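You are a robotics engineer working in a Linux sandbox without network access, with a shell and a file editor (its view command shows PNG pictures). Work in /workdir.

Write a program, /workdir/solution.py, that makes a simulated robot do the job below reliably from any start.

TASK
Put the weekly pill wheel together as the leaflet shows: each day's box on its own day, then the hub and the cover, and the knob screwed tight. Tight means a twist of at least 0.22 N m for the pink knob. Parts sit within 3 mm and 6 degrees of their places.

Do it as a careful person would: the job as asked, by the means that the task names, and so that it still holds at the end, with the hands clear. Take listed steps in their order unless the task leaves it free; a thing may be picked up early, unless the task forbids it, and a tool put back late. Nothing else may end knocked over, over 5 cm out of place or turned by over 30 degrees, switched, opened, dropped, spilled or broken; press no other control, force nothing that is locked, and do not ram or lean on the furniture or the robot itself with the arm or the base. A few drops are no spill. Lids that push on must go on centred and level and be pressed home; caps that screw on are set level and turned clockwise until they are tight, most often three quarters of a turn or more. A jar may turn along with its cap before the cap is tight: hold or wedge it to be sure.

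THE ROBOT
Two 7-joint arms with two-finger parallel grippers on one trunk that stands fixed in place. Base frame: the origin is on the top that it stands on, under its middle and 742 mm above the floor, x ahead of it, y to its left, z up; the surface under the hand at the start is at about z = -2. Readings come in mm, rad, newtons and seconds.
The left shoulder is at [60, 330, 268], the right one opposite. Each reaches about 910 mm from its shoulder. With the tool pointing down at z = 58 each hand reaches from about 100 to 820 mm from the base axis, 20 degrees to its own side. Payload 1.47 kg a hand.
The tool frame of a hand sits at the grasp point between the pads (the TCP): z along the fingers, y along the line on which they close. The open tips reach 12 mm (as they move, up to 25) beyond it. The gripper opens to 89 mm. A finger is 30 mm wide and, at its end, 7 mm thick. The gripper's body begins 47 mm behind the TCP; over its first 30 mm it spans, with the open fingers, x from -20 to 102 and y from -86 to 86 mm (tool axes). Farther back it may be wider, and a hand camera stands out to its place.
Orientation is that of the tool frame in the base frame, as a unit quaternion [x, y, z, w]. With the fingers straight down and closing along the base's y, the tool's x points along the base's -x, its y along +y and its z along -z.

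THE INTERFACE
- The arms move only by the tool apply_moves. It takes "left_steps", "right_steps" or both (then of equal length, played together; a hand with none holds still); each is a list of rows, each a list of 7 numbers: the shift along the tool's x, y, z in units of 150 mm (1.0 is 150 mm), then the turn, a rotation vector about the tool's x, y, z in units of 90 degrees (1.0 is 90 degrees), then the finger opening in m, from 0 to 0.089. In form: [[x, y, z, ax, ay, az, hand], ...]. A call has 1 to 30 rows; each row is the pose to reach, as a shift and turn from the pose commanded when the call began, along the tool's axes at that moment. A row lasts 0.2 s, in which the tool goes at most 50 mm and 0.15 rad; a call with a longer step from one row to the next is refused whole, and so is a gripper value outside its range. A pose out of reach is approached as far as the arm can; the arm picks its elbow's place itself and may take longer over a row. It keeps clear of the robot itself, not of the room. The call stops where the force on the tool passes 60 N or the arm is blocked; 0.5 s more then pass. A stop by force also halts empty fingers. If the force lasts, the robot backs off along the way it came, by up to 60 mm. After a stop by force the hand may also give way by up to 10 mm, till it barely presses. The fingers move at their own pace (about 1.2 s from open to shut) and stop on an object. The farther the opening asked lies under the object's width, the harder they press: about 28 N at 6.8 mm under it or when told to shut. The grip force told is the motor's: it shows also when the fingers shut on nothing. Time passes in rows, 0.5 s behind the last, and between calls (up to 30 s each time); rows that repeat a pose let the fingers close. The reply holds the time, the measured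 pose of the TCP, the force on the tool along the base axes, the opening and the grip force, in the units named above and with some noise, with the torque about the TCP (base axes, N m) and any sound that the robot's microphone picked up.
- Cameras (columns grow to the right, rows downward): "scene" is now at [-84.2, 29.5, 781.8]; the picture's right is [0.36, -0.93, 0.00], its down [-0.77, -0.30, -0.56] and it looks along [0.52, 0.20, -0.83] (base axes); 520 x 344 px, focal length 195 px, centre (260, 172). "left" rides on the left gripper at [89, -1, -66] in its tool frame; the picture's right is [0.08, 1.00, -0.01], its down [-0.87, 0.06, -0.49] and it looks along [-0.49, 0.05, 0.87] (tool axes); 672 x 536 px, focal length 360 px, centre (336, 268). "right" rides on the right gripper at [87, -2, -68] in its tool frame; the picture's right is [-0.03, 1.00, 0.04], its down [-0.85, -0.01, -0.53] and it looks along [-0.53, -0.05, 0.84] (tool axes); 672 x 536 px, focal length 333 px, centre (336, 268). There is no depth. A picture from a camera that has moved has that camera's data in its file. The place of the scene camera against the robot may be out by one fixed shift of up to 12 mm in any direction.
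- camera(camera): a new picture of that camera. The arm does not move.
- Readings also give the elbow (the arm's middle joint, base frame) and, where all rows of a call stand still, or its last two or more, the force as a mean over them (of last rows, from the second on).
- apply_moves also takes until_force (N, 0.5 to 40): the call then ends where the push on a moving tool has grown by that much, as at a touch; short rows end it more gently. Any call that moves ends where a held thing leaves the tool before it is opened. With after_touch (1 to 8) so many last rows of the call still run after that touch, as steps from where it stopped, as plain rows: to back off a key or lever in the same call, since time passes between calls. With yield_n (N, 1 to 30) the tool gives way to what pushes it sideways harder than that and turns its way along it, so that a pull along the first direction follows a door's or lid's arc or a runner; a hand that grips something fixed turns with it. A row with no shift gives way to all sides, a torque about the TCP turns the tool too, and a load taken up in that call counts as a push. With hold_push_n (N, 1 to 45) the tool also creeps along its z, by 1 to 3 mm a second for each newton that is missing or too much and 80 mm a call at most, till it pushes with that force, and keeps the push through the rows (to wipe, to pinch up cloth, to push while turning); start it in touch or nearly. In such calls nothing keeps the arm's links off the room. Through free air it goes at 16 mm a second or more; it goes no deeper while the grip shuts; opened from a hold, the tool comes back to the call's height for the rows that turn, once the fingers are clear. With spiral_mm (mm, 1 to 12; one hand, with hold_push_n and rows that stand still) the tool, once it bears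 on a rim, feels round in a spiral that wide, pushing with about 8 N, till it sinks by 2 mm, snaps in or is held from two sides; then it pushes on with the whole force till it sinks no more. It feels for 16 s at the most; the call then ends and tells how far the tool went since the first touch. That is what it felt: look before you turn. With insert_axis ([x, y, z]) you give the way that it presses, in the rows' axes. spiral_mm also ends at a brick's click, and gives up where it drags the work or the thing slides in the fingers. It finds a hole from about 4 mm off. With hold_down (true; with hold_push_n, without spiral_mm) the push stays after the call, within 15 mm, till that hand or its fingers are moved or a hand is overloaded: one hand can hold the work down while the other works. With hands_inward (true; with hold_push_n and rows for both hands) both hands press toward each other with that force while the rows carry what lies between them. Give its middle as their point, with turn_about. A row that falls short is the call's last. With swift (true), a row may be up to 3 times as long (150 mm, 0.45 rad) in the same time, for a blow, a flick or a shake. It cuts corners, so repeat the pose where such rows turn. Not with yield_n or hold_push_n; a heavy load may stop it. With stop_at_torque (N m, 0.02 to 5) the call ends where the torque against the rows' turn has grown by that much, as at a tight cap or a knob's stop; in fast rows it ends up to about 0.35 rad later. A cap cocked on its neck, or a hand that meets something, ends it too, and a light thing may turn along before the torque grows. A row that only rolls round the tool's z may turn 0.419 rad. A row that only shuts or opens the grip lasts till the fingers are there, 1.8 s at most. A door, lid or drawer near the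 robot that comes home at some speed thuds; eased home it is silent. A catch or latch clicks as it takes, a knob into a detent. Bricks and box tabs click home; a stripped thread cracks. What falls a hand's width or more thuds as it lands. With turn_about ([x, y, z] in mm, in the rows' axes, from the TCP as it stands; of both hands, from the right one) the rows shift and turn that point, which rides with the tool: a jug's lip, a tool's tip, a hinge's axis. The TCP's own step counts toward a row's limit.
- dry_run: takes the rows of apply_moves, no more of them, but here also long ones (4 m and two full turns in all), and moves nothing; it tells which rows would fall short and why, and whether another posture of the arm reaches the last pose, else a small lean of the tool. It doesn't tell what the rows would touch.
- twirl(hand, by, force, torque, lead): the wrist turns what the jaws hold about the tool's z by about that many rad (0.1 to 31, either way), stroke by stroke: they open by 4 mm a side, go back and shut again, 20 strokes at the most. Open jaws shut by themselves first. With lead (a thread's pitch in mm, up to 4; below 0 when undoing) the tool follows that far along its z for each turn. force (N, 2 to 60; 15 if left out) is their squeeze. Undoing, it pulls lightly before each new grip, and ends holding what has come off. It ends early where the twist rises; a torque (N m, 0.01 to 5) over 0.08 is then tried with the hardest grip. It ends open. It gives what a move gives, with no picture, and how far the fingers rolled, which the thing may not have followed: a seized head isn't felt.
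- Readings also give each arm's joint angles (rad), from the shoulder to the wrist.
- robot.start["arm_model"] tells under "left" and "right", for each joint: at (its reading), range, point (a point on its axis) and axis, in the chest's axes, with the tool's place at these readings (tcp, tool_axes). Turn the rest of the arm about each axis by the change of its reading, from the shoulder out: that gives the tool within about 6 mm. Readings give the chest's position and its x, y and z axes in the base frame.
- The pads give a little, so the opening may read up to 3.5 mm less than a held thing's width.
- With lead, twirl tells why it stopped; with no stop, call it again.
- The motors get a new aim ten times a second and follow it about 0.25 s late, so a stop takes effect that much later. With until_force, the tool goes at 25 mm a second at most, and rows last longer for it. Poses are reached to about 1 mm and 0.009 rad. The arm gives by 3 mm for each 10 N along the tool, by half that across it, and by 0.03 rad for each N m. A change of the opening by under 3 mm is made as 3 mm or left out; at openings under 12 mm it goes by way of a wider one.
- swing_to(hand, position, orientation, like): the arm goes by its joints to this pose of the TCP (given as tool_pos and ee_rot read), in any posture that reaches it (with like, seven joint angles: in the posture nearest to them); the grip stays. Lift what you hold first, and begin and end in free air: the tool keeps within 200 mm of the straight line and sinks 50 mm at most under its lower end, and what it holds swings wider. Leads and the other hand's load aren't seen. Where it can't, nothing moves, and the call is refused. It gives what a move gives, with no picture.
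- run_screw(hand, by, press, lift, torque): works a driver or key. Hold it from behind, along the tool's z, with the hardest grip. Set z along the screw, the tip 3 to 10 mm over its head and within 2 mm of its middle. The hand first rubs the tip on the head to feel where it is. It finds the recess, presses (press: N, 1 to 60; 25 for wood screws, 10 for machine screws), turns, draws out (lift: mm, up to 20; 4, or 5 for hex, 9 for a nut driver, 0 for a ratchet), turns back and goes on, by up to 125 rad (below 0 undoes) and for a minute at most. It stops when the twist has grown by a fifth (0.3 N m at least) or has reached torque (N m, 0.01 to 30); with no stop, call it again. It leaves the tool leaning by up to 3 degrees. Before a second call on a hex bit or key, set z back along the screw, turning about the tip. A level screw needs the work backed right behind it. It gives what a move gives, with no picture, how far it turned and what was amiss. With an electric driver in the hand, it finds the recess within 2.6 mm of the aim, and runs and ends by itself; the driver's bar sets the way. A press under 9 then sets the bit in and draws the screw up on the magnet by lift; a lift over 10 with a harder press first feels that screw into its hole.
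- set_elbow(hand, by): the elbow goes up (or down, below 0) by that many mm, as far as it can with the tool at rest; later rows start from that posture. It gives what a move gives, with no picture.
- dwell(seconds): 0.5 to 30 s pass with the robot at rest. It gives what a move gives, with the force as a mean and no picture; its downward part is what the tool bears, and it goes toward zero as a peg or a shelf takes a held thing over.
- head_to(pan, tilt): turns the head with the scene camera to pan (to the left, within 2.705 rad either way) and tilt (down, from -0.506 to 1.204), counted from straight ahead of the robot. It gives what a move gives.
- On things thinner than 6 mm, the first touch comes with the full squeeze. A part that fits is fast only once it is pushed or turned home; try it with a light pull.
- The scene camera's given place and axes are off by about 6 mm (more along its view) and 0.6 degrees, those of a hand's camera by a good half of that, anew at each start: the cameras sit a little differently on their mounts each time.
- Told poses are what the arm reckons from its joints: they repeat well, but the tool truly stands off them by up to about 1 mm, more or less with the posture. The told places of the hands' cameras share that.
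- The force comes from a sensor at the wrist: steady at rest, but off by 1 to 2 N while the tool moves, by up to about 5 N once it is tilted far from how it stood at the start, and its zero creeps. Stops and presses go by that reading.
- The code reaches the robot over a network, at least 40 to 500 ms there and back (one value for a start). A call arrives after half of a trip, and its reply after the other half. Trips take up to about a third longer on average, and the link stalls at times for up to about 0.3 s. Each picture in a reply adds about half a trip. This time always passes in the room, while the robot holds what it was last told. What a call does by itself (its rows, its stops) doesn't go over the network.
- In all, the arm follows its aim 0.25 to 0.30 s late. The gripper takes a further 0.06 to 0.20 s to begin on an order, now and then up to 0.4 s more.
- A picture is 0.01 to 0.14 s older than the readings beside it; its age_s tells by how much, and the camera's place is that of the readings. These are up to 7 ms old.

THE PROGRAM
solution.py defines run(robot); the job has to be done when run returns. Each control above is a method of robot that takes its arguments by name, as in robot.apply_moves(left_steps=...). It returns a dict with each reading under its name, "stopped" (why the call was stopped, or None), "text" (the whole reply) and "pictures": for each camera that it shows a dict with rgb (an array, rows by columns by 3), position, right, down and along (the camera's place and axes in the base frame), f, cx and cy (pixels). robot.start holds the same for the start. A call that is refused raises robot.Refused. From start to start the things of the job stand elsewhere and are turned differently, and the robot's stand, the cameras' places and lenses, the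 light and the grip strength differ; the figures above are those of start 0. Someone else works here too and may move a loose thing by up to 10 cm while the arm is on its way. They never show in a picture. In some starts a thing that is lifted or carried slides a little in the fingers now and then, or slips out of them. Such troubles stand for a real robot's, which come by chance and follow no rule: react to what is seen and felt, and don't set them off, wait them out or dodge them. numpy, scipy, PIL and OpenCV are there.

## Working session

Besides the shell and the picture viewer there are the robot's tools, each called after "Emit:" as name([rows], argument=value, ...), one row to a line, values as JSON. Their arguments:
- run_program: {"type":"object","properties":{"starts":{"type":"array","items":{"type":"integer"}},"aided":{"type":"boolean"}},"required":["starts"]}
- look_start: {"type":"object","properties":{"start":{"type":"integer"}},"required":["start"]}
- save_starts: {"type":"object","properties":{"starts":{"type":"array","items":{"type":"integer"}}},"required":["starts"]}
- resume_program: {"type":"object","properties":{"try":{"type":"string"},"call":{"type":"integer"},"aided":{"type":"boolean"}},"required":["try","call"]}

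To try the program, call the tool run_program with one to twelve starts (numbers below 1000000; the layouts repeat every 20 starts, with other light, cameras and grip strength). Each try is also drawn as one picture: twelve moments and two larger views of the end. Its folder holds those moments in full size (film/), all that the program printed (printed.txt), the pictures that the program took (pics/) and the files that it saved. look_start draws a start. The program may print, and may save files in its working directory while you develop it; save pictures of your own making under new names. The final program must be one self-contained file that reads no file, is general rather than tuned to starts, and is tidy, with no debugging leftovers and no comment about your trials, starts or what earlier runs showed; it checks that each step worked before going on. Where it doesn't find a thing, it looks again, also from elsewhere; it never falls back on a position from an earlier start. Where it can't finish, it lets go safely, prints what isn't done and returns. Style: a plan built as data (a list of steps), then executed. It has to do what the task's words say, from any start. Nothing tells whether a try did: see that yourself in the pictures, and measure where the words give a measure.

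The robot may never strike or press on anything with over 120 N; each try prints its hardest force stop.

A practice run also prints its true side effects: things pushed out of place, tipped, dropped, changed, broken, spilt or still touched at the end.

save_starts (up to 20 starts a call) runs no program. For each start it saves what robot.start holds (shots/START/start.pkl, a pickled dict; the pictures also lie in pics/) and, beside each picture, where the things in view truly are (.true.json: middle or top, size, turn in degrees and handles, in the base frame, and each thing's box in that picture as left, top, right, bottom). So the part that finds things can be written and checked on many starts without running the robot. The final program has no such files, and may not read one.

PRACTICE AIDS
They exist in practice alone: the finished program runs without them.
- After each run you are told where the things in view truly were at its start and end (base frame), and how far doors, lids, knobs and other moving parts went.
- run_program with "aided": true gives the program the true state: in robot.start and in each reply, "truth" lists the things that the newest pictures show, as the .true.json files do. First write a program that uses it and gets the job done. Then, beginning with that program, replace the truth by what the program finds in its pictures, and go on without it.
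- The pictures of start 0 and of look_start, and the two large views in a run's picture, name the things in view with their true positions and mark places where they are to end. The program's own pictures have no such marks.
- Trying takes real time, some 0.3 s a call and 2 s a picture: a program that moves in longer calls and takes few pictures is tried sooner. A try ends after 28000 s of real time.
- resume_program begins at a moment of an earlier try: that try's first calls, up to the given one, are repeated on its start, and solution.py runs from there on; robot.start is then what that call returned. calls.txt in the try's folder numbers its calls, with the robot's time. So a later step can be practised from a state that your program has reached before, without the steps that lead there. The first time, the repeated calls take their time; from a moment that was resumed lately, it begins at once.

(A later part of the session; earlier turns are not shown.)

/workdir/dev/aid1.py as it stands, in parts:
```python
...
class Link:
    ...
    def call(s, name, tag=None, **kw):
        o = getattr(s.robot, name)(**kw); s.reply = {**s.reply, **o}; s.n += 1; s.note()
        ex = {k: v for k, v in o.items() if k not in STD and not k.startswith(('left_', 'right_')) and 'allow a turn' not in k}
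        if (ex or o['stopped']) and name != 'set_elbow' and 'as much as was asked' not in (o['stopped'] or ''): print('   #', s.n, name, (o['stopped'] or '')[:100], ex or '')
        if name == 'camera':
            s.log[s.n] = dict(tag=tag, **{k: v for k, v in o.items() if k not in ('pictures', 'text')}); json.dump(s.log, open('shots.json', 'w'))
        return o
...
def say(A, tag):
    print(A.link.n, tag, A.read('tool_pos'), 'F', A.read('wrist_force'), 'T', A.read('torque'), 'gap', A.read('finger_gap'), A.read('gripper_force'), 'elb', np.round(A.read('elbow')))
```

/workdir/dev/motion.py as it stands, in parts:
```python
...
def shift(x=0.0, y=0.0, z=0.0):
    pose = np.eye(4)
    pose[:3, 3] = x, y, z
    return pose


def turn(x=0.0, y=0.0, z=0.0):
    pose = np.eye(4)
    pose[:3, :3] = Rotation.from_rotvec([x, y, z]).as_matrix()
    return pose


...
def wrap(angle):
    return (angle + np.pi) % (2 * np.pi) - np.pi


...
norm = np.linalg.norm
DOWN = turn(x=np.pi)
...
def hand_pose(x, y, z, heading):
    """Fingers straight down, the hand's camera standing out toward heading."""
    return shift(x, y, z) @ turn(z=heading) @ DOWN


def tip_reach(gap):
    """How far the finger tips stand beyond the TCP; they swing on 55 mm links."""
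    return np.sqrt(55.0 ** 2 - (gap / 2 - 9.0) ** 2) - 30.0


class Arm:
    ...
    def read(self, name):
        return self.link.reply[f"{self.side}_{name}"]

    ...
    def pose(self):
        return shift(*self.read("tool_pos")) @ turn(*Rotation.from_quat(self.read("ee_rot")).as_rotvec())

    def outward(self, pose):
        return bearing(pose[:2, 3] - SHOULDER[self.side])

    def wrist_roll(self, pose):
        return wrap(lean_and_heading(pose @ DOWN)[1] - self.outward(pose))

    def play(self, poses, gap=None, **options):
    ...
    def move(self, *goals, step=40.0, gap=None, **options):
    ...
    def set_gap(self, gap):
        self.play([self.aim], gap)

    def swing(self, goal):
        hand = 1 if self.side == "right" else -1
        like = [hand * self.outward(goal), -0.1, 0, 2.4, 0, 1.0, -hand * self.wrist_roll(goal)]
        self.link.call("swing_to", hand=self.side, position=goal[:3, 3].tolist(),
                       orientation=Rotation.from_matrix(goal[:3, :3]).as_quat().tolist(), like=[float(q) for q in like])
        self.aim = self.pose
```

View /workdir/start0/pics/000_scene.png

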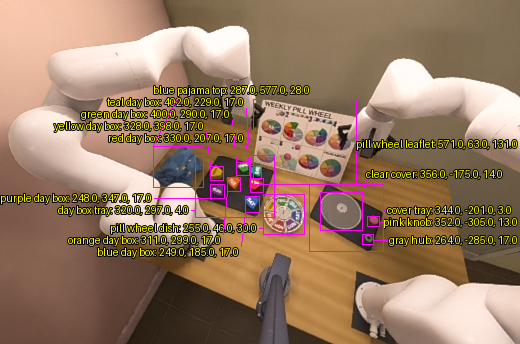

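```bash
cd /workdir; cat > dev/knob2.py <<'E'
def run(robot):
    K = Link(robot); L, R = Arm(K, 'left'), Arm(K, 'right')
    R.asked_gap = 21
    def st(tag):
        print(tag, K.reply['t'], R.read('tool_pos'), round(np.degrees(R.wrist_roll(R.pose)), 1), 'F', R.read('wrist_force'), 'Tz', R.read('torque')[2], K.T['pink knob']['foot_top_z'][0], [K.T[n]['yaw'] for n in ('pink knob', 'pill wheel dish', 'clear cover')], K.T['pill wheel dish']['centre'][:2])
    x, y, z = R.pose[:3, 3]; o = R.outward(R.pose)
    def at(r, dz=0): return hand_pose(x, y, z + dz, o + r)
    st('start')
    for j in range(14):
        r0 = R.wrist_roll(R.pose)
        R.play([at(r) for r in np.linspace(r0, -2.4, 14)[1:]], 21, hold_push_n=10, stop_at_torque=.08); st('turn'); stop = K.reply['stopped']
        r1 = R.wrist_roll(R.pose); z -= (r0 - r1) / 2 / np.pi * 1.05
        R.aim = R.pose
        if stop: break
        R.set_gap(40); R.aim = R.pose
        R.play([at(r) for r in np.linspace(r1, 2.4, 14)[1:]]); R.set_gap(21)
    print('calls', K.n)
    R.set_gap(40); R.aim = R.pose; R.play([at(r) for r in np.linspace(r1, 2.0, 14)[1:]]); R.set_gap(21); st('regrip')
    K.call('apply_moves', right_steps=[[0, 0, 0, 0, 0, 0, .021]] * 6, hold_push_n=18); st('press')
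    for j in range(30):
        K.call('apply_moves', right_steps=[[0, 0, 0, 0, 0, .06 / (np.pi / 2), .021]] * 3, hold_push_n=18); st('tight')
        if abs(R.read('torque')[2]) > .9: break
    K.call('camera', camera='right')
E
cat dev/motion.py dev/aid1.py dev/knob2.py > solution.py
```

```text
(no output)
```

Emit:
resume_program(try="014_start36", call=176, aided=true)

```text
start 36: the program crashed; ended at 286 s after 5 calls; force stops 0; side effects: pw knob is still touched; picture: runs/017_start36/film.png
truly, at the start (base frame, mm): pill wheel dish middle [303.0, 67.0, 20.0], turned -134.0 degrees; red day box middle [464.0, 233.0, 8.0], turned -147.0 degrees; orange day box middle [291.0, 219.0, 8.0], turned 87.0 degrees; yellow day box middle [360.0, 342.0, 8.0], turned 122.0 degrees; green day box middle [309.0, 308.0, 8.0], turned -106.0 degrees; teal day box middle [434.0, 350.0, 8.0], turned 84.0 degrees; blue day box middle [360.0, 237.0, 8.0], turned -176.0 degrees; purple day box middle [357.0, 410.0, 8.0], turned -105.0 degrees; gray hub middle [294.0, -309.0, 9.0], turned 124.0 degrees; clear cover middle [337.0, -180.0, 6.0], turned 4.0 degrees; pink knob middle [389.0, -323.0, 5.0], turned 134.0 degrees; pill wheel leaflet middle [623.0, 59.0, 124.0], turned -87.0 degrees; cover tray middle [341.0, -209.0, -3.0], turned -86.0 degrees; day box tray middle [370.0, 328.0, -3.0], turned -89.0 degrees; blue pajama top middle [324.0, 601.0, 21.0], its own corners (two of the hem, then the upper outer ends) [[348.0, 612.0, 4.0], [325.0, 620.0, -7.0], [258.0, 685.0, -7.0], [357.0, 503.0, 7.0]], the middle of its top edge [274.0, 580.0, -7.0], 22% lying open
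truly, at the end (base frame, mm): pill wheel dish middle [305.0, 69.0, 20.0], turned -136.0 degrees; red day box middle [272.0, 103.0, 9.0], turned -136.0 degrees; orange day box middle [311.0, 117.0, 9.0], turned 172.0 degrees; yellow day box middle [346.0, 93.0, 9.0], turned 120.0 degrees; green day box middle [349.0, 52.0, 9.0], turned 69.0 degrees; teal day box middle [320.0, 25.0, 9.0], turned 18.0 degrees; blue day box middle [278.0, 30.0, 9.0], turned -34.0 degrees; purple day box middle [257.0, 64.0, 9.0], turned -85.0 degrees; gray hub middle [305.0, 69.0, 9.0], turned 168.0 degrees; clear cover middle [306.0, 69.0, 27.0], turned 36.0 degrees; pink knob middle [305.0, 69.0, 54.0], turned 53.0 degrees; day box tray middle [370.0, 328.0, -3.0], turned -89.0 degrees; cover tray middle [341.0, -206.0, -3.0], turned -86.0 degrees; pill wheel leaflet middle [623.0, 59.0, 124.0], turned -87.0 degrees; blue pajama top middle [324.0, 601.0, 21.0], its own corners (two of the hem, then the upper outer ends) [[348.0, 612.0, 4.0], [325.0, 620.0, -7.0], [258.0, 685.0, -7.0], [357.0, 503.0, 7.0]], the middle of its top edge [274.0, 580.0, -7.0], 22% lying open
start 273.8 [304.1, 69.0, 76.0] 0.1 F [-0.1, 0.0, 0.7] Tz 0.01 45.0 [-169.0, -134.0, 38.0] [304.0, 68.0]
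turn 278.4 [305.3, 69.3, 75.6] -137.7 F [-1.4, -2.0, 9.1] Tz 0.03 44.0 [53.0, -136.0, 36.0] [305.0, 71.0]
Traceback (most recent call last):
  File "solution.py", line 132, in run
    R.play([at(r) for r in np.linspace(r0, -2.4, 14)[1:]], 21, hold_push_n=10, stop_at_torque=.08); st('turn'); stop = K.reply['stopped']
    ~~~~~~^^^^^^^^^^^^^^^^^^^^^^^^^^^^^^^^^^^^^^^^^^^^^^^^^^^^^^^^^^^^^^^^^^^^^^^^^^^^^^^^^^^^^^^^
  File "solution.py", line 78, in play
    reply = self.link.call("apply_moves", **{f"{self.side}_steps": rows}, **options)
  File "solution.py", line 112, in call
    o = getattr(s.robot, name)(**kw); s.reply = {**s.reply, **o}; s.n += 1; s.note()
Refused: row 1 steps farther than a row can; nothing moved
```

```bash
cd /workdir; tail -n 7 runs/017_start36/calls.txt | cut -c1-600; ls runs/017_start36
```

```text
174 271.2 s camera
175 272.2 s apply_moves
176 273.8 s apply_moves
177 278.4 s apply_moves
178 280.1 s apply_moves
179 283.4 s apply_moves
180 285.4 s apply_moves
calls.txt
film
film.png
printed.txt
solution.py
```

```bash
cd /workdir; python3 - <<'E'
s=open('dev/aid1.py').read()
s=s.replace("        o = getattr(s.robot, name)(**kw); s.reply","        try: o = getattr(s.robot, name)(**kw)\n        except s.robot.Refused:\n            print(name, {k: (np.round(v[:2], 4) if 'steps' in k else v) for k, v in kw.items()}); raise\n        s.reply")
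open('dev/aid1.py','w').write(s)
E
sed -i "s/R.play(\[at(r) for r in np.linspace(r1, 2.4, 14)\[1:\]\]); R.set_gap(21)$/R.play([at(r) for r in np.linspace(r1, 2.4, 14)[1:]]); st('back'); R.set_gap(21); st('grip')/" dev/knob2.py; cat dev/motion.py dev/aid1.py dev/knob2.py > solution.py
```

```text
(no output)
```

Emit:
resume_program(try="014_start36", call=176, aided=true)

```text
start 36: the program crashed; ended at 286 s after 5 calls; force stops 0; side effects: pw knob is still touched; picture: runs/018_start36/film.png
truly, at the start (base frame, mm): pill wheel dish middle [303.0, 67.0, 20.0], turned -134.0 degrees; red day box middle [464.0, 233.0, 8.0], turned -147.0 degrees; orange day box middle [291.0, 219.0, 8.0], turned 87.0 degrees; yellow day box middle [360.0, 342.0, 8.0], turned 122.0 degrees; green day box middle [309.0, 308.0, 8.0], turned -106.0 degrees; teal day box middle [434.0, 350.0, 8.0], turned 84.0 degrees; blue day box middle [360.0, 237.0, 8.0], turned -176.0 degrees; purple day box middle [357.0, 410.0, 8.0], turned -105.0 degrees; gray hub middle [294.0, -309.0, 9.0], turned 124.0 degrees; clear cover middle [337.0, -180.0, 6.0], turned 4.0 degrees; pink knob middle [389.0, -323.0, 5.0], turned 134.0 degrees; pill wheel leaflet middle [623.0, 59.0, 124.0], turned -87.0 degrees; cover tray middle [341.0, -209.0, -3.0], turned -86.0 degrees; day box tray middle [370.0, 328.0, -3.0], turned -89.0 degrees; blue pajama top middle [324.0, 601.0, 21.0], its own corners (two of the hem, then the upper outer ends) [[348.0, 612.0, 4.0], [325.0, 620.0, -7.0], [258.0, 685.0, -7.0], [357.0, 503.0, 7.0]], the middle of its top edge [274.0, 580.0, -7.0], 22% lying open
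truly, at the end (base frame, mm): pill wheel dish middle [305.0, 70.0, 20.0], turned -136.0 degrees; red day box middle [271.0, 104.0, 9.0], turned -136.0 degrees; orange day box middle [310.0, 117.0, 9.0], turned 172.0 degrees; yellow day box middle [345.0, 94.0, 9.0], turned 120.0 degrees; green day box middle [348.0, 53.0, 9.0], turned 69.0 degrees; teal day box middle [320.0, 25.0, 9.0], turned 18.0 degrees; blue day box middle [277.0, 30.0, 9.0], turned -33.0 degrees; purple day box middle [257.0, 65.0, 9.0], turned -85.0 degrees; gray hub middle [305.0, 70.0, 9.0], turned 168.0 degrees; clear cover middle [305.0, 70.0, 27.0], turned 36.0 degrees; pink knob middle [305.0, 70.0, 54.0], turned 53.0 degrees; day box tray middle [370.0, 328.0, -3.0], turned -89.0 degrees; cover tray middle [341.0, -206.0, -3.0], turned -86.0 degrees; pill wheel leaflet middle [623.0, 59.0, 124.0], turned -87.0 degrees; blue pajama top middle [324.0, 601.0, 21.0], its own corners (two of the hem, then the upper outer ends) [[348.0, 612.0, 4.0], [325.0, 620.0, -7.0], [258.0, 685.0, -7.0], [357.0, 503.0, 7.0]], the middle of its top edge [274.0, 580.0, -7.0], 22% lying open
start 273.8 [304.1, 69.0, 76.0] 0.1 F [-0.1, 0.0, 0.7] Tz 0.01 45.0 [-169.0, -134.0, 38.0] [304.0, 68.0]
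turn 278.4 [305.1, 68.7, 75.6] -137.5 F [-1.8, -1.7, 9.0] Tz 0.03 44.0 [53.0, -136.0, 36.0] [305.0, 70.0]
back 283.4 [303.4, 69.3, 70.7] 137.6 F [-0.5, 0.3, 0.4] Tz 0.0 44.0 [53.0, -136.0, 36.0] [305.0, 70.0]
grip 285.4 [303.5, 69.3, 70.5] 137.4 F [-0.8, 0.5, 0.5] Tz 0.02 44.0 [53.0, -136.0, 36.0] [305.0, 70.0]
apply_moves {'right_steps': array([[-0.0039, -0.003 , -0.033 ,  0.0036,  0.0024,  0.2377,  0.021 ],
       [-0.0039, -0.003 , -0.033 ,  0.0041,  0.0017,  0.4727,  0.021 ]]), 'hold_push_n': 10, 'stop_at_torque': 0.08}
Traceback (most recent call last):
  File "solution.py", line 135, in run
    R.play([at(r) for r in np.linspace(r0, -2.4, 14)[1:]], 21, hold_push_n=10, stop_at_torque=.08); st('turn'); stop = K.reply['stopped']
    ~~~~~~^^^^^^^^^^^^^^^^^^^^^^^^^^^^^^^^^^^^^^^^^^^^^^^^^^^^^^^^^^^^^^^^^^^^^^^^^^^^^^^^^^^^^^^^
  File "solution.py", line 78, in play
    reply = self.link.call("apply_moves", **{f"{self.side}_steps": rows}, **options)
  File "solution.py", line 112, in call
    try: o = getattr(s.robot, name)(**kw)
             ~~~~~~~~~~~~~~~~~~~~~~^^^^^^
Refused: row 1 steps farther than a row can; nothing moved
```

```bash
cd /workdir; cat > dev/knob2.py <<'E'
def run(robot):
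    K = Link(robot); L, R = Arm(K, 'left'), Arm(K, 'right')
    R.asked_gap = 21
    def st(tag):
        print(tag, K.reply['t'], R.read('tool_pos'), round(np.degrees(R.wrist_roll(R.pose)), 1), 'F', R.read('wrist_force'), 'Tz', R.read('torque')[2], K.T['pink knob']['foot_top_z'][0], [K.T[n]['yaw'] for n in ('pink knob', 'pill wheel dish', 'clear cover')], K.T['pill wheel dish']['centre'][:2])
    x, y, z = R.pose[:3, 3]; o = R.outward(R.pose)
    def at(r, dz=0): return hand_pose(x, y, z + dz, o + r)
    st('start')
    for j in range(14):
        r0 = R.wrist_roll(R.aim)
        P = [at(r, -4) for r in np.linspace(r0, -2.4, 14)]
        R.play(P, 21, stop_at_torque=.08); st('turn'); stop = K.reply['stopped']
        r1 = R.wrist_roll(R.pose); z -= (r0 - r1) / 2 / np.pi * 1.05
        if stop: break
        R.aim = P[-1]
        R.play([at(r1)]); R.set_gap(40)
        R.play([at(r) for r in np.linspace(r1, 2.4, 14)]); R.set_gap(21); st('grip')
    print('calls', K.n)
    R.set_gap(40); R.aim = R.pose; R.play([at(r) for r in np.linspace(r1, 2.0, 14)]); R.set_gap(21); st('regrip')
    print('calls', K.n)
    K.call('apply_moves', right_steps=[[0, 0, 7 / 150, 0, 0, 0, .021]] * 3); st('press')
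    for j in range(24):
        K.call('apply_moves', right_steps=[[0, 0, 0, 0, 0, .06 / (np.pi / 2), .021]] * 3); st('tight')
        if abs(R.read('torque')[2]) > .9: break
    K.call('camera', camera='right')
E
cat dev/motion.py dev/aid1.py dev/knob2.py > solution.py
```

```text
(no output)
```

Emit:
resume_program(try="014_start36", call=176, aided=true)

```text
start 36: the program ran to its end; ended at 315 s after 30 calls; force stops 0; side effects: pw knob is still touched; picture: runs/019_start36/film.png
truly, at the start (base frame, mm): pill wheel dish middle [303.0, 67.0, 20.0], turned -134.0 degrees; red day box middle [464.0, 233.0, 8.0], turned -147.0 degrees; orange day box middle [291.0, 219.0, 8.0], turned 87.0 degrees; yellow day box middle [360.0, 342.0, 8.0], turned 122.0 degrees; green day box middle [309.0, 308.0, 8.0], turned -106.0 degrees; teal day box middle [434.0, 350.0, 8.0], turned 84.0 degrees; blue day box middle [360.0, 237.0, 8.0], turned -176.0 degrees; purple day box middle [357.0, 410.0, 8.0], turned -105.0 degrees; gray hub middle [294.0, -309.0, 9.0], turned 124.0 degrees; clear cover middle [337.0, -180.0, 6.0], turned 4.0 degrees; pink knob middle [389.0, -323.0, 5.0], turned 134.0 degrees; pill wheel leaflet middle [623.0, 59.0, 124.0], turned -87.0 degrees; cover tray middle [341.0, -209.0, -3.0], turned -86.0 degrees; day box tray middle [370.0, 328.0, -3.0], turned -89.0 degrees; blue pajama top middle [324.0, 601.0, 21.0], its own corners (two of the hem, then the upper outer ends) [[348.0, 612.0, 4.0], [325.0, 620.0, -7.0], [258.0, 685.0, -7.0], [357.0, 503.0, 7.0]], the middle of its top edge [274.0, 580.0, -7.0], 22% lying open
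truly, at the end (base frame, mm): pill wheel dish middle [305.0, 72.0, 20.0], turned -133.0 degrees; red day box middle [270.0, 104.0, 9.0], turned -133.0 degrees; orange day box middle [308.0, 120.0, 9.0], turned 176.0 degrees; yellow day box middle [344.0, 98.0, 9.0], turned 124.0 degrees; green day box middle [350.0, 58.0, 9.0], turned 73.0 degrees; teal day box middle [323.0, 28.0, 9.0], turned 21.0 degrees; blue day box middle [280.0, 31.0, 9.0], turned -30.0 degrees; purple day box middle [258.0, 64.0, 9.0], turned -81.0 degrees; gray hub middle [305.0, 73.0, 9.0], turned 171.0 degrees; clear cover middle [306.0, 72.0, 27.0], turned 40.0 degrees; pink knob middle [305.0, 72.0, 54.0], turned 105.0 degrees; day box tray middle [370.0, 328.0, -3.0], turned -89.0 degrees; cover tray middle [341.0, -206.0, -3.0], turned -86.0 degrees; pill wheel leaflet middle [623.0, 59.0, 124.0], turned -87.0 degrees; blue pajama top middle [324.0, 601.0, 21.0], its own corners (two of the hem, then the upper outer ends) [[348.0, 612.0, 4.0], [325.0, 620.0, -7.0], [258.0, 685.0, -7.0], [357.0, 503.0, 7.0]], the middle of its top edge [274.0, 580.0, -7.0], 22% lying open
176.0, -133.0, 40.0] [305.0, 71.0]
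tight 285.7 [305.4, 71.1, 75.9] 107.8 F [-1.7, -2.7, 14.3] Tz 0.03 45.0 [-180.0, -133.0, 40.0] [305.0, 71.0]
tight 287.0 [305.4, 71.1, 75.8] 104.2 F [-2.1, -2.1, 15.0] Tz 0.01 45.0 [177.0, -133.0, 40.0] [305.0, 71.0]
tight 288.3 [305.4, 71.1, 75.8] 101.1 F [-2.6, -1.8, 14.4] Tz 0.03 45.0 [173.0, -133.0, 40.0] [305.0, 71.0]
tight 289.6 [305.4, 71.1, 75.8] 97.4 F [-1.8, -2.2, 14.3] Tz 0.04 45.0 [170.0, -133.0, 40.0] [305.0, 71.0]
tight 290.9 [305.4, 71.1, 75.8] 93.9 F [-2.3, -2.0, 14.3] Tz 0.03 45.0 [166.0, -133.0, 40.0] [305.0, 71.0]
tight 292.3 [305.5, 71.1, 75.8] 90.7 F [-2.5, -1.9, 14.1] Tz 0.02 45.0 [163.0, -133.0, 40.0] [305.0, 72.0]
tight 293.6 [305.5, 71.1, 75.8] 86.9 F [-2.0, -2.5, 13.8] Tz 0.02 45.0 [159.0, -133.0, 40.0] [305.0, 72.0]
tight 294.9 [305.5, 71.1, 75.8] 83.7 F [-2.6, -1.8, 13.7] Tz 0.02 45.0 [156.0, -133.0, 40.0] [305.0, 72.0]
tight 296.2 [305.5, 71.1, 75.7] 80.1 F [-2.6, -2.0, 13.8] Tz 0.03 45.0 [153.0, -133.0, 40.0] [305.0, 72.0]
tight 297.5 [305.5, 71.1, 75.7] 76.7 F [-2.4, -2.3, 14.2] Tz 0.03 45.0 [149.0, -133.0, 40.0] [305.0, 72.0]
tight 298.8 [305.5, 71.1, 75.7] 73.4 F [-2.2, -1.9, 14.7] Tz 0.03 45.0 [146.0, -133.0, 40.0] [305.0, 72.0]
tight 300.2 [305.5, 71.1, 75.7] 69.9 F [-2.5, -1.9, 14.6] Tz 0.02 45.0 [142.0, -133.0, 40.0] [305.0, 72.0]
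tight 301.5 [305.5, 71.1, 75.7] 66.3 F [-1.7, -2.1, 14.2] Tz 0.02 45.0 [139.0, -133.0, 40.0] [305.0, 72.0]
tight 302.8 [305.4, 71.1, 75.7] 63.3 F [-1.7, -2.4, 14.3] Tz 0.03 45.0 [136.0, -133.0, 40.0] [305.0, 72.0]
tight 304.1 [305.4, 71.1, 75.7] 59.6 F [-2.4, -1.9, 14.0] Tz 0.02 44.0 [132.0, -133.0, 40.0] [305.0, 72.0]
tight 305.4 [305.4, 71.1, 75.7] 56.1 F [-2.4, -2.1, 14.5] Tz 0.04 44.0 [129.0, -133.0, 40.0] [305.0, 72.0]
tight 306.7 [305.4, 71.2, 75.6] 52.8 F [-1.8, -2.7, 14.0] Tz 0.03 44.0 [125.0, -133.0, 40.0] [305.0, 72.0]
tight 308.0 [305.4, 71.2, 75.6] 49.0 F [-1.7, -2.3, 14.1] Tz 0.04 44.0 [122.0, -133.0, 40.0] [305.0, 72.0]
tight 309.3 [305.4, 71.2, 75.6] 46.0 F [-2.2, -2.2, 14.2] Tz 0.03 44.0 [118.0, -133.0, 40.0] [305.0, 72.0]
tight 310.6 [305.4, 71.2, 75.6] 42.3 F [-1.7, -2.3, 13.8] Tz 0.03 44.0 [115.0, -133.0, 40.0] [305.0, 72.0]
tight 311.9 [305.4, 71.2, 75.6] 38.8 F [-1.7, -1.8, 13.5] Tz 0.01 44.0 [111.0, -133.0, 40.0] [305.0, 72.0]
tight 313.3 [305.4, 71.2, 75.6] 35.7 F [-2.4, -2.0, 13.9] Tz 0.02 44.0 [108.0, -133.0, 40.0] [305.0, 72.0]
tight 314.6 [305.3, 71.2, 75.6] 32.1 F [-2.3, -2.8, 13.9] Tz 0.05 44.0 [105.0, -133.0, 40.0] [305.0, 72.0]
```

```bash
cd /workdir; head -n 10 runs/019_start36/printed.txt | cut -c1-250; head -n 30 runs/015_start36/printed.txt | cut -c1-330
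```

```text
start 273.8 [304.1, 69.0, 76.0] 0.1 F [-0.1, 0.0, 0.7] Tz 0.01 45.0 [-169.0, -134.0, 38.0] [304.0, 68.0]
   # 1 apply_moves stopped in row 3 (right hand): the torque grew by the amount asked; the commanded pose is now the me {'stopped in row 3 (right hand)': 'the torque grew by the amount asked; the commanded pose is now the measured one'}
turn 275.1 [304.2, 68.7, 76.0] -3.9 F [-1.4, -0.7, 1.3] Tz 0.02 45.0 [-173.0, -133.0, 40.0] [304.0, 68.0]
calls 1
regrip 281.7 [304.2, 69.4, 76.0] 114.4 F [-0.8, 0.5, 0.3] Tz 0.0 45.0 [-173.0, -133.0, 40.0] [304.0, 70.0]
calls 4
press 283.1 [305.4, 71.1, 75.9] 114.5 F [-2.4, -1.6, 14.2] Tz 0.01 45.0 [-173.0, -133.0, 40.0] [305.0, 71.0]
tight 284.4 [305.4, 71.1, 75.9] 111.4 F [-2.3, -2.2, 14.3] Tz 0.02 45.0 [-176.0, -133.0, 40.0] [305.0, 71.0]
tight 285.7 [305.4, 71.1, 75.9] 107.8 F [-1.7, -2.7, 14.3] Tz 0.03 45.0 [-180.0, -133.0, 40.0] [305.0, 71.0]
tight 287.0 [305.4, 71.1, 75.8] 104.2 F [-2.1, -2.1, 15.0] Tz 0.01 45.0 [177.0, -133.0, 40.0] [305.0, 71.0]
start 273.8 [304.1, 69.0, 76.0] 0 F [-0.1, 0.0, 0.7] Tz 0.01 [([304.0, 68.0, 55.0], -169.0), ([304.0, 68.0, 20.0], -134.0)] 38.0
turn 275.8 [304.1, 68.5, 75.8] -69 F [-0.4, 0.0, 3.0] Tz -0.01 [([303.0, 69.0, 54.0], 122.0), ([303.0, 69.0, 20.0], -136.0)] 37.0
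turn 277.7 [303.7, 68.3, 75.6] -138 F [-1.9, 0.2, 3.0] Tz 0.04 [([304.0, 70.0, 54.0], 53.0), ([304.0, 70.0, 20.0], -136.0)] 36.0
regrip 284.7 [303.9, 68.5, 74.8] 137 F [-0.6, 0.3, 0.8] Tz 0.01 [([303.0, 68.0, 54.0], 53.0), ([303.0, 68.0, 20.0], -136.0)] 36.0
turn 286.6 [304.8, 69.0, 74.4] 69 F [-1.8, -0.6, 4.8] Tz 0.01 [([304.0, 70.0, 54.0], -16.0), ([304.0, 70.0, 20.0], -137.0)] 35.0
turn 288.4 [304.4, 68.1, 74.2] 0 F [0.1, 0.7, 3.2] Tz 0.02 [([305.0, 69.0, 54.0], -85.0), ([305.0, 69.0, 20.0], -139.0)] 34.0
turn 290.3 [304.1, 68.2, 74.0] -69 F [-0.4, 1.4, 3.0] Tz 0.01 [([305.0, 68.0, 53.0], -153.0), ([305.0, 68.0, 20.0], -139.0)] 33.0
turn 292.2 [304.8, 68.6, 73.7] -138 F [-0.8, 1.3, 4.4] Tz 0.02 [([305.0, 68.0, 53.0], 138.0), ([305.0, 68.0, 20.0], -139.0)] 33.0
regrip 299.1 [303.9, 68.3, 71.8] 137 F [-0.3, 0.1, 0.6] Tz 0.01 [([304.0, 69.0, 53.0], 138.0), ([304.0, 69.0, 20.0], -139.0)] 33.0
turn 301.0 [304.7, 68.0, 71.5] 69 F [0.4, 1.0, 2.6] Tz 0.01 [([305.0, 68.0, 53.0], 69.0), ([305.0, 68.0, 20.0], -141.0)] 32.0
turn 302.9 [304.6, 67.8, 71.3] 0 F [0.1, 0.2, 3.1] Tz 0.02 [([304.0, 68.0, 53.0], 1.0), ([304.0, 68.0, 20.0], -141.0)] 32.0
turn 304.8 [304.4, 67.6, 71.1] -69 F [-0.1, 0.3, 3.7] Tz 0.03 [([304.0, 68.0, 53.0], -68.0), ([304.0, 68.0, 20.0], -142.0)] 31.0
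turn 306.8 [303.7, 68.0, 70.9] -138 F [-0.1, 0.1, 3.4] Tz 0.02 [([304.0, 69.0, 52.0], -137.0), ([304.0, 69.0, 20.0], -142.0)] 31.0
regrip 313.5 [303.9, 68.6, 69.2] 137 F [-0.3, 0.4, 0.8] Tz 0.01 [([304.0, 69.0, 52.0], -137.0), ([304.0, 69.0, 20.0], -142.0)] 31.0
turn 315.4 [304.3, 68.7, 69.3] 69 F [-1.1, -0.3, 3.2] Tz 0.04 [([304.0, 69.0, 52.0], 154.0), ([304.0, 69.0, 20.0], -143.0)] 29.0
turn 317.4 [304.5, 68.2, 69.1] 0 F [-1.0, 0.3, 3.3] Tz 0.02 [([305.0, 68.0, 52.0], 85.0), ([305.0, 68.0, 20.0], -144.0)] 29.0
turn 319.3 [304.4, 68.3, 68.9] -69 F [-0.7, -0.2, 3.1] Tz 0.03 [([305.0, 68.0, 52.0], 16.0), ([305.0, 68.0, 20.0], -144.0)] 29.0
turn 321.2 [304.4, 68.4, 68.5] -138 F [0.9, -0.3, 2.8] Tz 0.0 [([305.0, 68.0, 52.0], -53.0), ([305.0, 68.0, 20.0], -144.0)] 29.0
regrip 328.3 [304.1, 68.0, 67.2] 138 F [-0.4, 0.2, -0.2] Tz 0.01 [([305.0, 68.0, 52.0], -53.0), ([305.0, 68.0, 20.0], -144.0)] 29.0
turn 330.2 [304.8, 68.9, 67.0] 69 F [-1.1, 0.8, 4.6] Tz 0.03 [([305.0, 69.0, 51.0], -121.0), ([305.0, 69.0, 20.0], -145.0)] 28.0
turn 332.2 [304.8, 68.5, 66.8] 0 F [0.6, -0.5, 5.0] Tz 0.03 [([305.0, 68.0, 51.0], 170.0), ([305.0, 68.0, 20.0], -145.0)] 28.0
turn 334.1 [304.8, 68.4, 66.6] -69 F [-0.6, -1.3, 5.5] Tz 0.03 [([304.0, 69.0, 51.0], 101.0), ([304.0, 69.0, 20.0], -145.0)] 27.0
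turn 336.0 [304.3, 68.2, 66.4] -138 F [-0.7, -0.7, 5.8] Tz 0.03 [([304.0, 69.0, 51.0], 32.0), ([304.0, 69.0, 20.0], -146.0)] 27.0
regrip 343.1 [304.0, 67.8, 64.7] 138 F [-0.2, 0.1, 0.2] Tz 0.0 [([304.0, 68.0, 51.0], 32.0), ([304.0, 68.0, 20.0], -146.0)] 27.0
```

```bash
cd /workdir; python3 - <<'E'
s=open('dev/knob2.py').read()
s=s.replace("        R.play(P, 21, stop_at_torque=.08)","        R.play(P[:1], 21); R.aim = P[0]; R.play(P[1:], 21, stop_at_torque=.1)")
s=s.replace("R.set_gap(21); st('grip')","R.set_gap(21)")
open('dev/knob2.py','w').write(s)
E
cat dev/motion.py dev/aid1.py dev/knob2.py > solution.py
```

```text
(no output)
```

Emit:
resume_program(try="014_start36", call=176, aided=true)

```text
start 36: the program ran to its end; ended at 437 s after 91 calls; force stops 0; side effects: pw knob is still touched; picture: runs/020_start36/film.png
truly, at the start (base frame, mm): pill wheel dish middle [303.0, 67.0, 20.0], turned -134.0 degrees; red day box middle [464.0, 233.0, 8.0], turned -147.0 degrees; orange day box middle [291.0, 219.0, 8.0], turned 87.0 degrees; yellow day box middle [360.0, 342.0, 8.0], turned 122.0 degrees; green day box middle [309.0, 308.0, 8.0], turned -106.0 degrees; teal day box middle [434.0, 350.0, 8.0], turned 84.0 degrees; blue day box middle [360.0, 237.0, 8.0], turned -176.0 degrees; purple day box middle [357.0, 410.0, 8.0], turned -105.0 degrees; gray hub middle [294.0, -309.0, 9.0], turned 124.0 degrees; clear cover middle [337.0, -180.0, 6.0], turned 4.0 degrees; pink knob middle [389.0, -323.0, 5.0], turned 134.0 degrees; pill wheel leaflet middle [623.0, 59.0, 124.0], turned -87.0 degrees; cover tray middle [341.0, -209.0, -3.0], turned -86.0 degrees; day box tray middle [370.0, 328.0, -3.0], turned -89.0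 degrees; blue pajama top middle [324.0, 601.0, 21.0], its own corners (two of the hem, then the upper outer ends) [[348.0, 612.0, 4.0], [325.0, 620.0, -7.0], [258.0, 685.0, -7.0], [357.0, 503.0, 7.0]], the middle of its top edge [274.0, 580.0, -7.0], 22% lying open
truly, at the end (base frame, mm): pill wheel dish middle [306.0, 71.0, 20.0], turned -6.0 degrees; red day box middle [302.0, 23.0, 9.0], turned -6.0 degrees; orange day box middle [266.0, 45.0, 9.0], turned -58.0 degrees; yellow day box middle [262.0, 86.0, 9.0], turned -109.0 degrees; green day box middle [291.0, 116.0, 9.0], turned -160.0 degrees; teal day box middle [331.0, 113.0, 9.0], turned 148.0 degrees; blue day box middle [354.0, 78.0, 9.0], turned 97.0 degrees; purple day box middle [341.0, 38.0, 9.0], turned 46.0 degrees; gray hub middle [306.0, 71.0, 9.0], turned -62.0 degrees; clear cover middle [306.0, 71.0, 27.0], turned 166.0 degrees; pink knob middle [306.0, 71.0, 47.0], turned -26.0 degrees; day box tray middle [370.0, 328.0, -3.0], turned -89.0 degrees; cover tray middle [341.0, -206.0, -3.0], turned -86.0 degrees; pill wheel leaflet middle [623.0, 59.0, 124.0], turned -87.0 degrees; blue pajama top middle [324.0, 601.0, 21.0], its own corners (two of the hem, then the upper outer ends) [[348.0, 612.0, 4.0], [325.0, 620.0, -7.0], [258.0, 685.0, -7.0], [357.0, 503.0, 7.0]], the middle of its top edge [274.0, 580.0, -7.0], 22% lying open
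5.5, 71.4, 68.0] 111.8 F [-1.5, -1.0, 13.1] Tz 0.18 37.0 [52.0, 68.0, -119.0] [307.0, 71.0]
tight 407.4 [306.6, 71.4, 68.2] 108.2 F [0.4, 1.1, 11.7] Tz 0.19 37.0 [48.0, 65.0, -122.0] [308.0, 71.0]
tight 408.7 [306.7, 70.9, 68.1] 105.1 F [0.6, -1.1, 12.7] Tz 0.17 37.0 [45.0, 62.0, -125.0] [308.0, 71.0]
tight 410.0 [305.9, 71.8, 68.0] 101.3 F [-0.3, 0.6, 12.1] Tz 0.18 37.0 [41.0, 59.0, -129.0] [307.0, 71.0]
tight 411.4 [306.3, 71.6, 68.0] 98.1 F [0.2, 0.7, 11.9] Tz 0.17 37.0 [38.0, 56.0, -131.0] [308.0, 71.0]
tight 412.7 [306.6, 71.4, 68.1] 94.6 F [-0.6, 0.3, 12.1] Tz 0.18 37.0 [35.0, 53.0, -134.0] [308.0, 71.0]
tight 414.0 [306.1, 71.4, 68.1] 91.1 F [-0.9, 0.2, 12.1] Tz 0.09 37.0 [31.0, 50.0, -138.0] [307.0, 71.0]
tight 415.5 [306.3, 71.7, 68.0] 87.9 F [-0.4, 0.6, 12.0] Tz 0.18 37.0 [28.0, 47.0, -141.0] [307.0, 71.0]
tight 416.8 [306.6, 71.5, 68.0] 84.1 F [-0.2, 0.6, 11.8] Tz 0.18 37.0 [24.0, 43.0, -144.0] [307.0, 71.0]
tight 418.1 [306.5, 71.7, 68.1] 80.7 F [-0.1, 0.3, 11.6] Tz 0.16 37.0 [21.0, 40.0, -148.0] [308.0, 71.0]
tight 419.4 [306.6, 71.9, 68.1] 77.2 F [-0.4, 0.4, 11.4] Tz 0.18 37.0 [18.0, 37.0, -151.0] [308.0, 71.0]
tight 420.8 [306.1, 71.9, 68.0] 73.7 F [-0.5, 0.2, 11.8] Tz 0.22 37.0 [14.0, 33.0, -154.0] [307.0, 71.0]
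tight 422.0 [306.4, 72.0, 68.0] 70.4 F [-1.0, 0.7, 12.0] Tz 0.21 37.0 [11.0, 30.0, -158.0] [307.0, 71.0]
tight 423.4 [306.6, 72.0, 68.0] 66.9 F [-0.4, 0.6, 11.4] Tz 0.16 37.0 [7.0, 27.0, -161.0] [308.0, 71.0]
tight 424.7 [306.2, 72.1, 68.0] 63.3 F [0.2, 0.5, 11.1] Tz 0.17 37.0 [4.0, 23.0, -164.0] [307.0, 71.0]
tight 426.0 [306.2, 71.9, 68.0] 60.1 F [-0.4, 0.4, 11.8] Tz 0.15 37.0 [1.0, 20.0, -168.0] [307.0, 71.0]
tight 427.3 [306.5, 72.1, 68.0] 56.8 F [-0.8, 0.3, 11.3] Tz 0.22 37.0 [-3.0, 17.0, -171.0] [307.0, 71.0]
tight 428.6 [306.5, 72.2, 67.6] 53.1 F [0.8, 0.9, 10.8] Tz 0.14 37.0 [-6.0, 14.0, -174.0] [307.0, 71.0]
tight 429.9 [306.6, 72.2, 67.6] 49.7 F [-0.3, 0.2, 11.2] Tz 0.17 37.0 [-10.0, 10.0, -178.0] [307.0, 71.0]
tight 431.2 [306.6, 72.3, 67.6] 46.5 F [0.6, 0.5, 10.2] Tz 0.19 37.0 [-13.0, 7.0, 179.0] [307.0, 71.0]
tight 432.6 [306.9, 72.3, 67.6] 43.0 F [-0.4, 0.7, 10.7] Tz 0.17 37.0 [-16.0, 4.0, 176.0] [307.0, 71.0]
tight 433.9 [305.8, 72.3, 67.8] 39.3 F [-0.4, 0.2, 11.2] Tz 0.19 37.0 [-20.0, 0.0, 172.0] [306.0, 71.0]
tight 435.2 [305.9, 72.4, 67.8] 35.9 F [-0.7, 0.5, 10.9] Tz 0.16 37.0 [-23.0, -3.0, 169.0] [306.0, 72.0]
tight 436.5 [306.0, 72.0, 67.8] 32.6 F [-0.4, 0.7, 11.2] Tz 0.17 37.0 [-26.0, -6.0, 166.0] [306.0, 71.0]
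```

```bash
cd /workdir; head -n 24 runs/020_start36/printed.txt | cut -c1-200
```

```text
start 273.8 [304.1, 69.0, 76.0] 0.1 F [-0.1, 0.0, 0.7] Tz 0.01 45.0 [-169.0, -134.0, 38.0] [304.0, 68.0]
turn 278.9 [304.6, 69.1, 75.5] -137.6 F [-1.5, -0.8, 5.3] Tz 0.02 44.0 [53.0, -135.0, 38.0] [305.0, 70.0]
turn 290.9 [305.7, 70.9, 75.6] -137.5 F [1.0, 0.9, 5.9] Tz 0.02 43.0 [138.0, -137.0, 36.0] [306.0, 70.0]
turn 302.0 [305.3, 69.9, 74.1] -137.4 F [-0.8, -0.5, 6.9] Tz 0.03 43.0 [-137.0, -137.0, 35.0] [305.0, 70.0]
turn 313.5 [305.1, 70.6, 73.3] -137.4 F [0.3, 1.1, 5.7] Tz 0.01 42.0 [-52.0, -137.0, 35.0] [305.0, 71.0]
turn 325.7 [304.6, 70.3, 72.2] -137.7 F [0.6, -0.1, 5.2] Tz 0.03 41.0 [33.0, -137.0, 35.0] [305.0, 70.0]
turn 337.5 [305.4, 70.3, 72.0] -137.5 F [-0.6, -0.9, 7.1] Tz 0.03 40.0 [118.0, -137.0, 35.0] [305.0, 71.0]
turn 349.4 [305.1, 70.4, 70.2] -137.3 F [0.3, -0.3, 5.2] Tz 0.03 39.0 [-157.0, -138.0, 35.0] [305.0, 70.0]
turn 363.0 [305.2, 70.2, 70.1] -137.5 F [0.5, 1.5, 4.6] Tz 0.02 38.0 [-72.0, -139.0, 33.0] [305.0, 70.0]
turn 374.4 [304.9, 71.1, 69.8] -137.5 F [0.0, 0.5, 6.8] Tz 0.02 38.0 [13.0, -139.0, 33.0] [305.0, 71.0]
turn 386.6 [305.2, 70.4, 68.6] -137.2 F [-0.4, 0.2, 5.5] Tz 0.1 37.0 [98.0, 113.0, -75.0] [305.0, 70.0]
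   # 62 apply_moves stopped in row 3 (right hand): the torque grew by the amount asked; the commanded pose is now the me {'stopped in row 3 (right hand)': 'the torque grew by the amount asked; the com
turn 397.3 [305.6, 70.4, 68.4] 93.8 F [-0.6, -0.2, 1.0] Tz 0.02 37.0 [54.0, 69.0, -118.0] [305.0, 71.0]
calls 62
regrip 403.4 [303.9, 69.0, 68.1] 114.4 F [-0.1, 1.2, 0.6] Tz 0.03 37.0 [54.0, 69.0, -119.0] [305.0, 69.0]
calls 65
press 404.8 [305.0, 70.8, 68.2] 114.4 F [-2.0, -1.4, 14.1] Tz 0.01 37.0 [54.0, 69.0, -118.0] [306.0, 71.0]
tight 406.1 [305.5, 71.4, 68.0] 111.8 F [-1.5, -1.0, 13.1] Tz 0.18 37.0 [52.0, 68.0, -119.0] [307.0, 71.0]
tight 407.4 [306.6, 71.4, 68.2] 108.2 F [0.4, 1.1, 11.7] Tz 0.19 37.0 [48.0, 65.0, -122.0] [308.0, 71.0]
tight 408.7 [306.7, 70.9, 68.1] 105.1 F [0.6, -1.1, 12.7] Tz 0.17 37.0 [45.0, 62.0, -125.0] [308.0, 71.0]
tight 410.0 [305.9, 71.8, 68.0] 101.3 F [-0.3, 0.6, 12.1] Tz 0.18 37.0 [41.0, 59.0, -129.0] [307.0, 71.0]
tight 411.4 [306.3, 71.6, 68.0] 98.1 F [0.2, 0.7, 11.9] Tz 0.17 37.0 [38.0, 56.0, -131.0] [308.0, 71.0]
tight 412.7 [306.6, 71.4, 68.1] 94.6 F [-0.6, 0.3, 12.1] Tz 0.18 37.0 [35.0, 53.0, -134.0] [308.0, 71.0]
tight 414.0 [306.1, 71.4, 68.1] 91.1 F [-0.9, 0.2, 12.1] Tz 0.09 37.0 [31.0, 50.0, -138.0] [307.0, 71.0]
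```

```bash
cd /workdir; cat > dev/knob3.py <<'E'
def run(robot):
    K = Link(robot); L, R = Arm(K, 'left'), Arm(K, 'right')
    def st(tag):
        print(tag, R.read('tool_pos'), round(np.degrees(R.wrist_roll(R.pose)), 1), 'F', R.read('wrist_force'), 'Tz', R.read('torque')[2], R.read('gripper_force'), [K.T[n]['yaw'] for n in ('pink knob', 'pill wheel dish', 'clear cover')], K.T['pill wheel dish']['centre'][:2])
    K.call('apply_moves', right_steps=[[0, 0, 0, 0, 0, 0, 0]] * 3); st('grip')
    for push in (22, 30, 38):
        K.call('apply_moves', right_steps=[[0, 0, 0, 0, 0, 0, 0]] * 6, hold_push_n=push); st('press')
        for j in range(5):
            K.call('apply_moves', right_steps=[[0, 0, 0, 0, 0, .06 / (np.pi / 2), 0]] * 3, hold_push_n=push); st('tight')
E
cat dev/motion.py dev/aid1.py dev/knob3.py > solution.py; sed -n '238,244p' runs/020_start36/calls.txt
```

```text
238 397.3 s apply_moves
239 398.4 s apply_moves
240 401.9 s apply_moves
241 403.4 s apply_moves
242 404.8 s apply_moves
243 406.1 s apply_moves
244 407.4 s apply_moves
```

Emit:
resume_program(try="020_start36", call=241, aided=true)

```text
start 36: the program ran to its end; ended at 431 s after 19 calls; force stops 0; side effects: pw cover is still touched; pw knob is still touched; picture: runs/021_start36/film.png
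truly, at the start (base frame, mm): pill wheel dish middle [303.0, 67.0, 20.0], turned -134.0 degrees; red day box middle [464.0, 233.0, 8.0], turned -147.0 degrees; orange day box middle [291.0, 219.0, 8.0], turned 87.0 degrees; yellow day box middle [360.0, 342.0, 8.0], turned 122.0 degrees; green day box middle [309.0, 308.0, 8.0], turned -106.0 degrees; teal day box middle [434.0, 350.0, 8.0], turned 84.0 degrees; blue day box middle [360.0, 237.0, 8.0], turned -176.0 degrees; purple day box middle [357.0, 410.0, 8.0], turned -105.0 degrees; gray hub middle [294.0, -309.0, 9.0], turned 124.0 degrees; clear cover middle [337.0, -180.0, 6.0], turned 4.0 degrees; pink knob middle [389.0, -323.0, 5.0], turned 134.0 degrees; pill wheel leaflet middle [623.0, 59.0, 124.0], turned -87.0 degrees; cover tray middle [341.0, -209.0, -3.0], turned -86.0 degrees; day box tray middle [370.0, 328.0, -3.0], turned -89.0 degrees; blue pajama top middle [324.0, 601.0, 21.0], its own corners (two of the hem, then the upper outer ends) [[348.0, 612.0, 4.0], [325.0, 620.0, -7.0], [258.0, 685.0, -7.0], [357.0, 503.0, 7.0]], the middle of its top edge [274.0, 580.0, -7.0], 22% lying open
truly, at the end (base frame, mm): pill wheel dish middle [311.0, 77.0, 20.0], turned 56.0 degrees; red day box middle [352.0, 51.0, 9.0], turned 57.0 degrees; orange day box middle [316.0, 29.0, 9.0], turned 5.0 degrees; yellow day box middle [277.0, 44.0, 9.0], turned -47.0 degrees; green day box middle [265.0, 83.0, 9.0], turned -98.0 degrees; teal day box middle [286.0, 118.0, 9.0], turned -149.0 degrees; blue day box middle [327.0, 122.0, 9.0], turned 160.0 degrees; purple day box middle [357.0, 92.0, 9.0], turned 108.0 degrees; gray hub middle [311.0, 77.0, 9.0], turned -5.0 degrees; clear cover middle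 [311.0, 78.0, 27.0], turned -137.0 degrees; pink knob middle [311.0, 77.0, 47.0], turned 20.0 degrees; day box tray middle [370.0, 328.0, -3.0], turned -89.0 degrees; cover tray middle [341.0, -206.0, -3.0], turned -86.0 degrees; pill wheel leaflet middle [623.0, 59.0, 124.0], turned -87.0 degrees; blue pajama top middle [324.0, 601.0, 21.0], its own corners (two of the hem, then the upper outer ends) [[348.0, 612.0, 4.0], [325.0, 620.0, -7.0], [258.0, 685.0, -7.0], [357.0, 503.0, 7.0]], the middle of its top edge [274.0, 580.0, -7.0], 22% lying open
grip [303.9, 69.0, 68.2] 114.4 F [-0.2, 1.3, 0.8] Tz 0.02 23.0 [54.0, 69.0, -119.0] [305.0, 69.0]
press [305.7, 71.9, 68.2] 114.6 F [-4.0, -4.5, 22.3] Tz 0.0 23.8 [54.0, 69.0, -118.0] [307.0, 72.0]
tight [306.7, 72.8, 68.1] 111.6 F [-2.4, -3.1, 22.8] Tz 0.17 22.9 [51.0, 68.0, -120.0] [308.0, 73.0]
tight [307.1, 73.2, 68.0] 108.2 F [-1.1, -0.6, 21.3] Tz 0.22 22.9 [48.0, 67.0, -120.0] [308.0, 73.0]
tight [307.0, 73.9, 67.7] 105.0 F [-0.6, -0.5, 20.9] Tz 0.23 23.1 [45.0, 67.0, -121.0] [308.0, 74.0]
tight [307.3, 74.4, 67.5] 101.4 F [-1.0, 0.0, 22.2] Tz 0.3 23.6 [42.0, 65.0, -122.0] [309.0, 74.0]
tight [307.9, 74.5, 67.5] 98.1 F [-0.2, 1.5, 20.9] Tz 0.31 23.4 [40.0, 63.0, -125.0] [309.0, 75.0]
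press [308.0, 74.6, 67.0] 97.6 F [-2.9, -2.4, 30.1] Tz 0.05 22.9 [40.0, 63.0, -125.0] [309.0, 75.0]
tight [307.8, 74.7, 65.7] 94.4 F [-1.9, -2.0, 29.5] Tz 0.15 23.3 [40.0, 63.0, -125.0] [309.0, 75.0]
tight [308.2, 74.9, 64.6] 91.2 F [-1.5, -1.2, 27.8] Tz 0.15 22.6 [40.0, 63.0, -125.0] [309.0, 75.0]
tight [308.3, 75.1, 63.5] 87.7 F [-2.3, -2.0, 30.0] Tz 0.12 27.3 [40.0, 63.0, -125.0] [309.0, 75.0]
tight [308.3, 75.2, 63.5] 84.8 F [-1.4, -2.0, 29.7] Tz 0.43 27.5 [37.0, 63.0, -125.0] [309.0, 75.0]
tight [309.2, 75.6, 63.5] 81.2 F [-0.2, 0.5, 29.9] Tz 0.37 26.8 [34.0, 60.0, -128.0] [310.0, 75.0]
press [309.3, 75.6, 63.5] 81.0 F [-2.8, -3.9, 38.9] Tz 0.24 27.6 [33.0, 60.0, -128.0] [310.0, 75.0]
tight [309.5, 76.3, 63.2] 77.6 F [-1.3, -4.1, 38.4] Tz 0.43 26.9 [31.0, 59.0, -129.0] [311.0, 76.0]
tight [309.8, 77.5, 63.0] 74.4 F [0.3, 0.2, 35.7] Tz 0.44 27.2 [28.0, 56.0, -132.0] [311.0, 77.0]
tight [310.1, 77.2, 61.9] 70.4 F [-0.4, -0.6, 36.4] Tz 0.11 27.7 [26.0, 56.0, -132.0] [311.0, 77.0]
tight [310.2, 77.3, 61.9] 67.3 F [-1.2, -0.5, 36.3] Tz 0.17 27.8 [23.0, 56.0, -134.0] [311.0, 77.0]
tight [310.2, 77.3, 61.9] 63.6 F [-1.8, -0.9, 38.4] Tz 0.22 27.4 [20.0, 56.0, -137.0] [311.0, 77.0]
```

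```bash
cd /workdir; cat > dev/knob4.py <<'E'
def run(robot):
    K = Link(robot); L, R = Arm(K, 'left'), Arm(K, 'right')
    def st(tag):
        print(tag, R.read('tool_pos'), round(np.degrees(R.wrist_roll(R.pose)), 1), 'F', R.read('wrist_force'), 'Tz', R.read('torque')[2], R.read('gripper_force'), 'L', L.read('wrist_force'), [K.T[n]['yaw'] for n in ('pink knob', 'pill wheel dish')], K.T['pill wheel dish']['centre'][:2])
    s = .93; d = K.pose('pill wheel dish'); x, y, _ = d[:3, 3]; z = R.pose[2, 3]; al = np.radians(90)
    R.set_gap(40); o = R.outward(R.pose); r1 = R.wrist_roll(R.pose)
    R.move(hand_pose(x, y, z, o + r1))
    R.play([hand_pose(x, y, z, o + r) for r in np.linspace(r1, wrap(al + np.radians(220) - o), 14)]); R.set_gap(0); st('regrip')
    gap = 30
    def brace(out, up):
        return shift(*d[:3, 3]) @ turn(z=al) @ shift(np.sqrt((78 * s) ** 2 - (gap / 2) ** 2) + out, 0, 11 + up) @ turn(y=np.radians(15)) @ shift(15, 0, tip_reach(gap)) @ DOWN
    L.set_gap(gap); L.swing(brace(70, 120)); say(L, 'over')
    L.move(brace(30, 40), brace(12, 20)); say(L, 'near'); L.move(brace(8, 0), step=5, until_force=4); say(L, 'low')
    K.call('camera', camera='scene')
    L.move(brace(-4, 0), step=2, until_force=3); say(L, 'touch')
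    for i in range(6):
        L.move(shift(-1.5 * np.cos(al), -1.5 * np.sin(al)) @ L.aim); st('push')
        if norm(L.read('wrist_force')[:2]) > 8: break
    for j in range(8):
        K.call('apply_moves', right_steps=[[0, 0, 0, 0, 0, .06 / (np.pi / 2), 0]] * 3); st('tight')
    K.call('camera', camera='left')
E
cat dev/motion.py dev/aid1.py dev/knob4.py > solution.py
```

```text
(no output)
```

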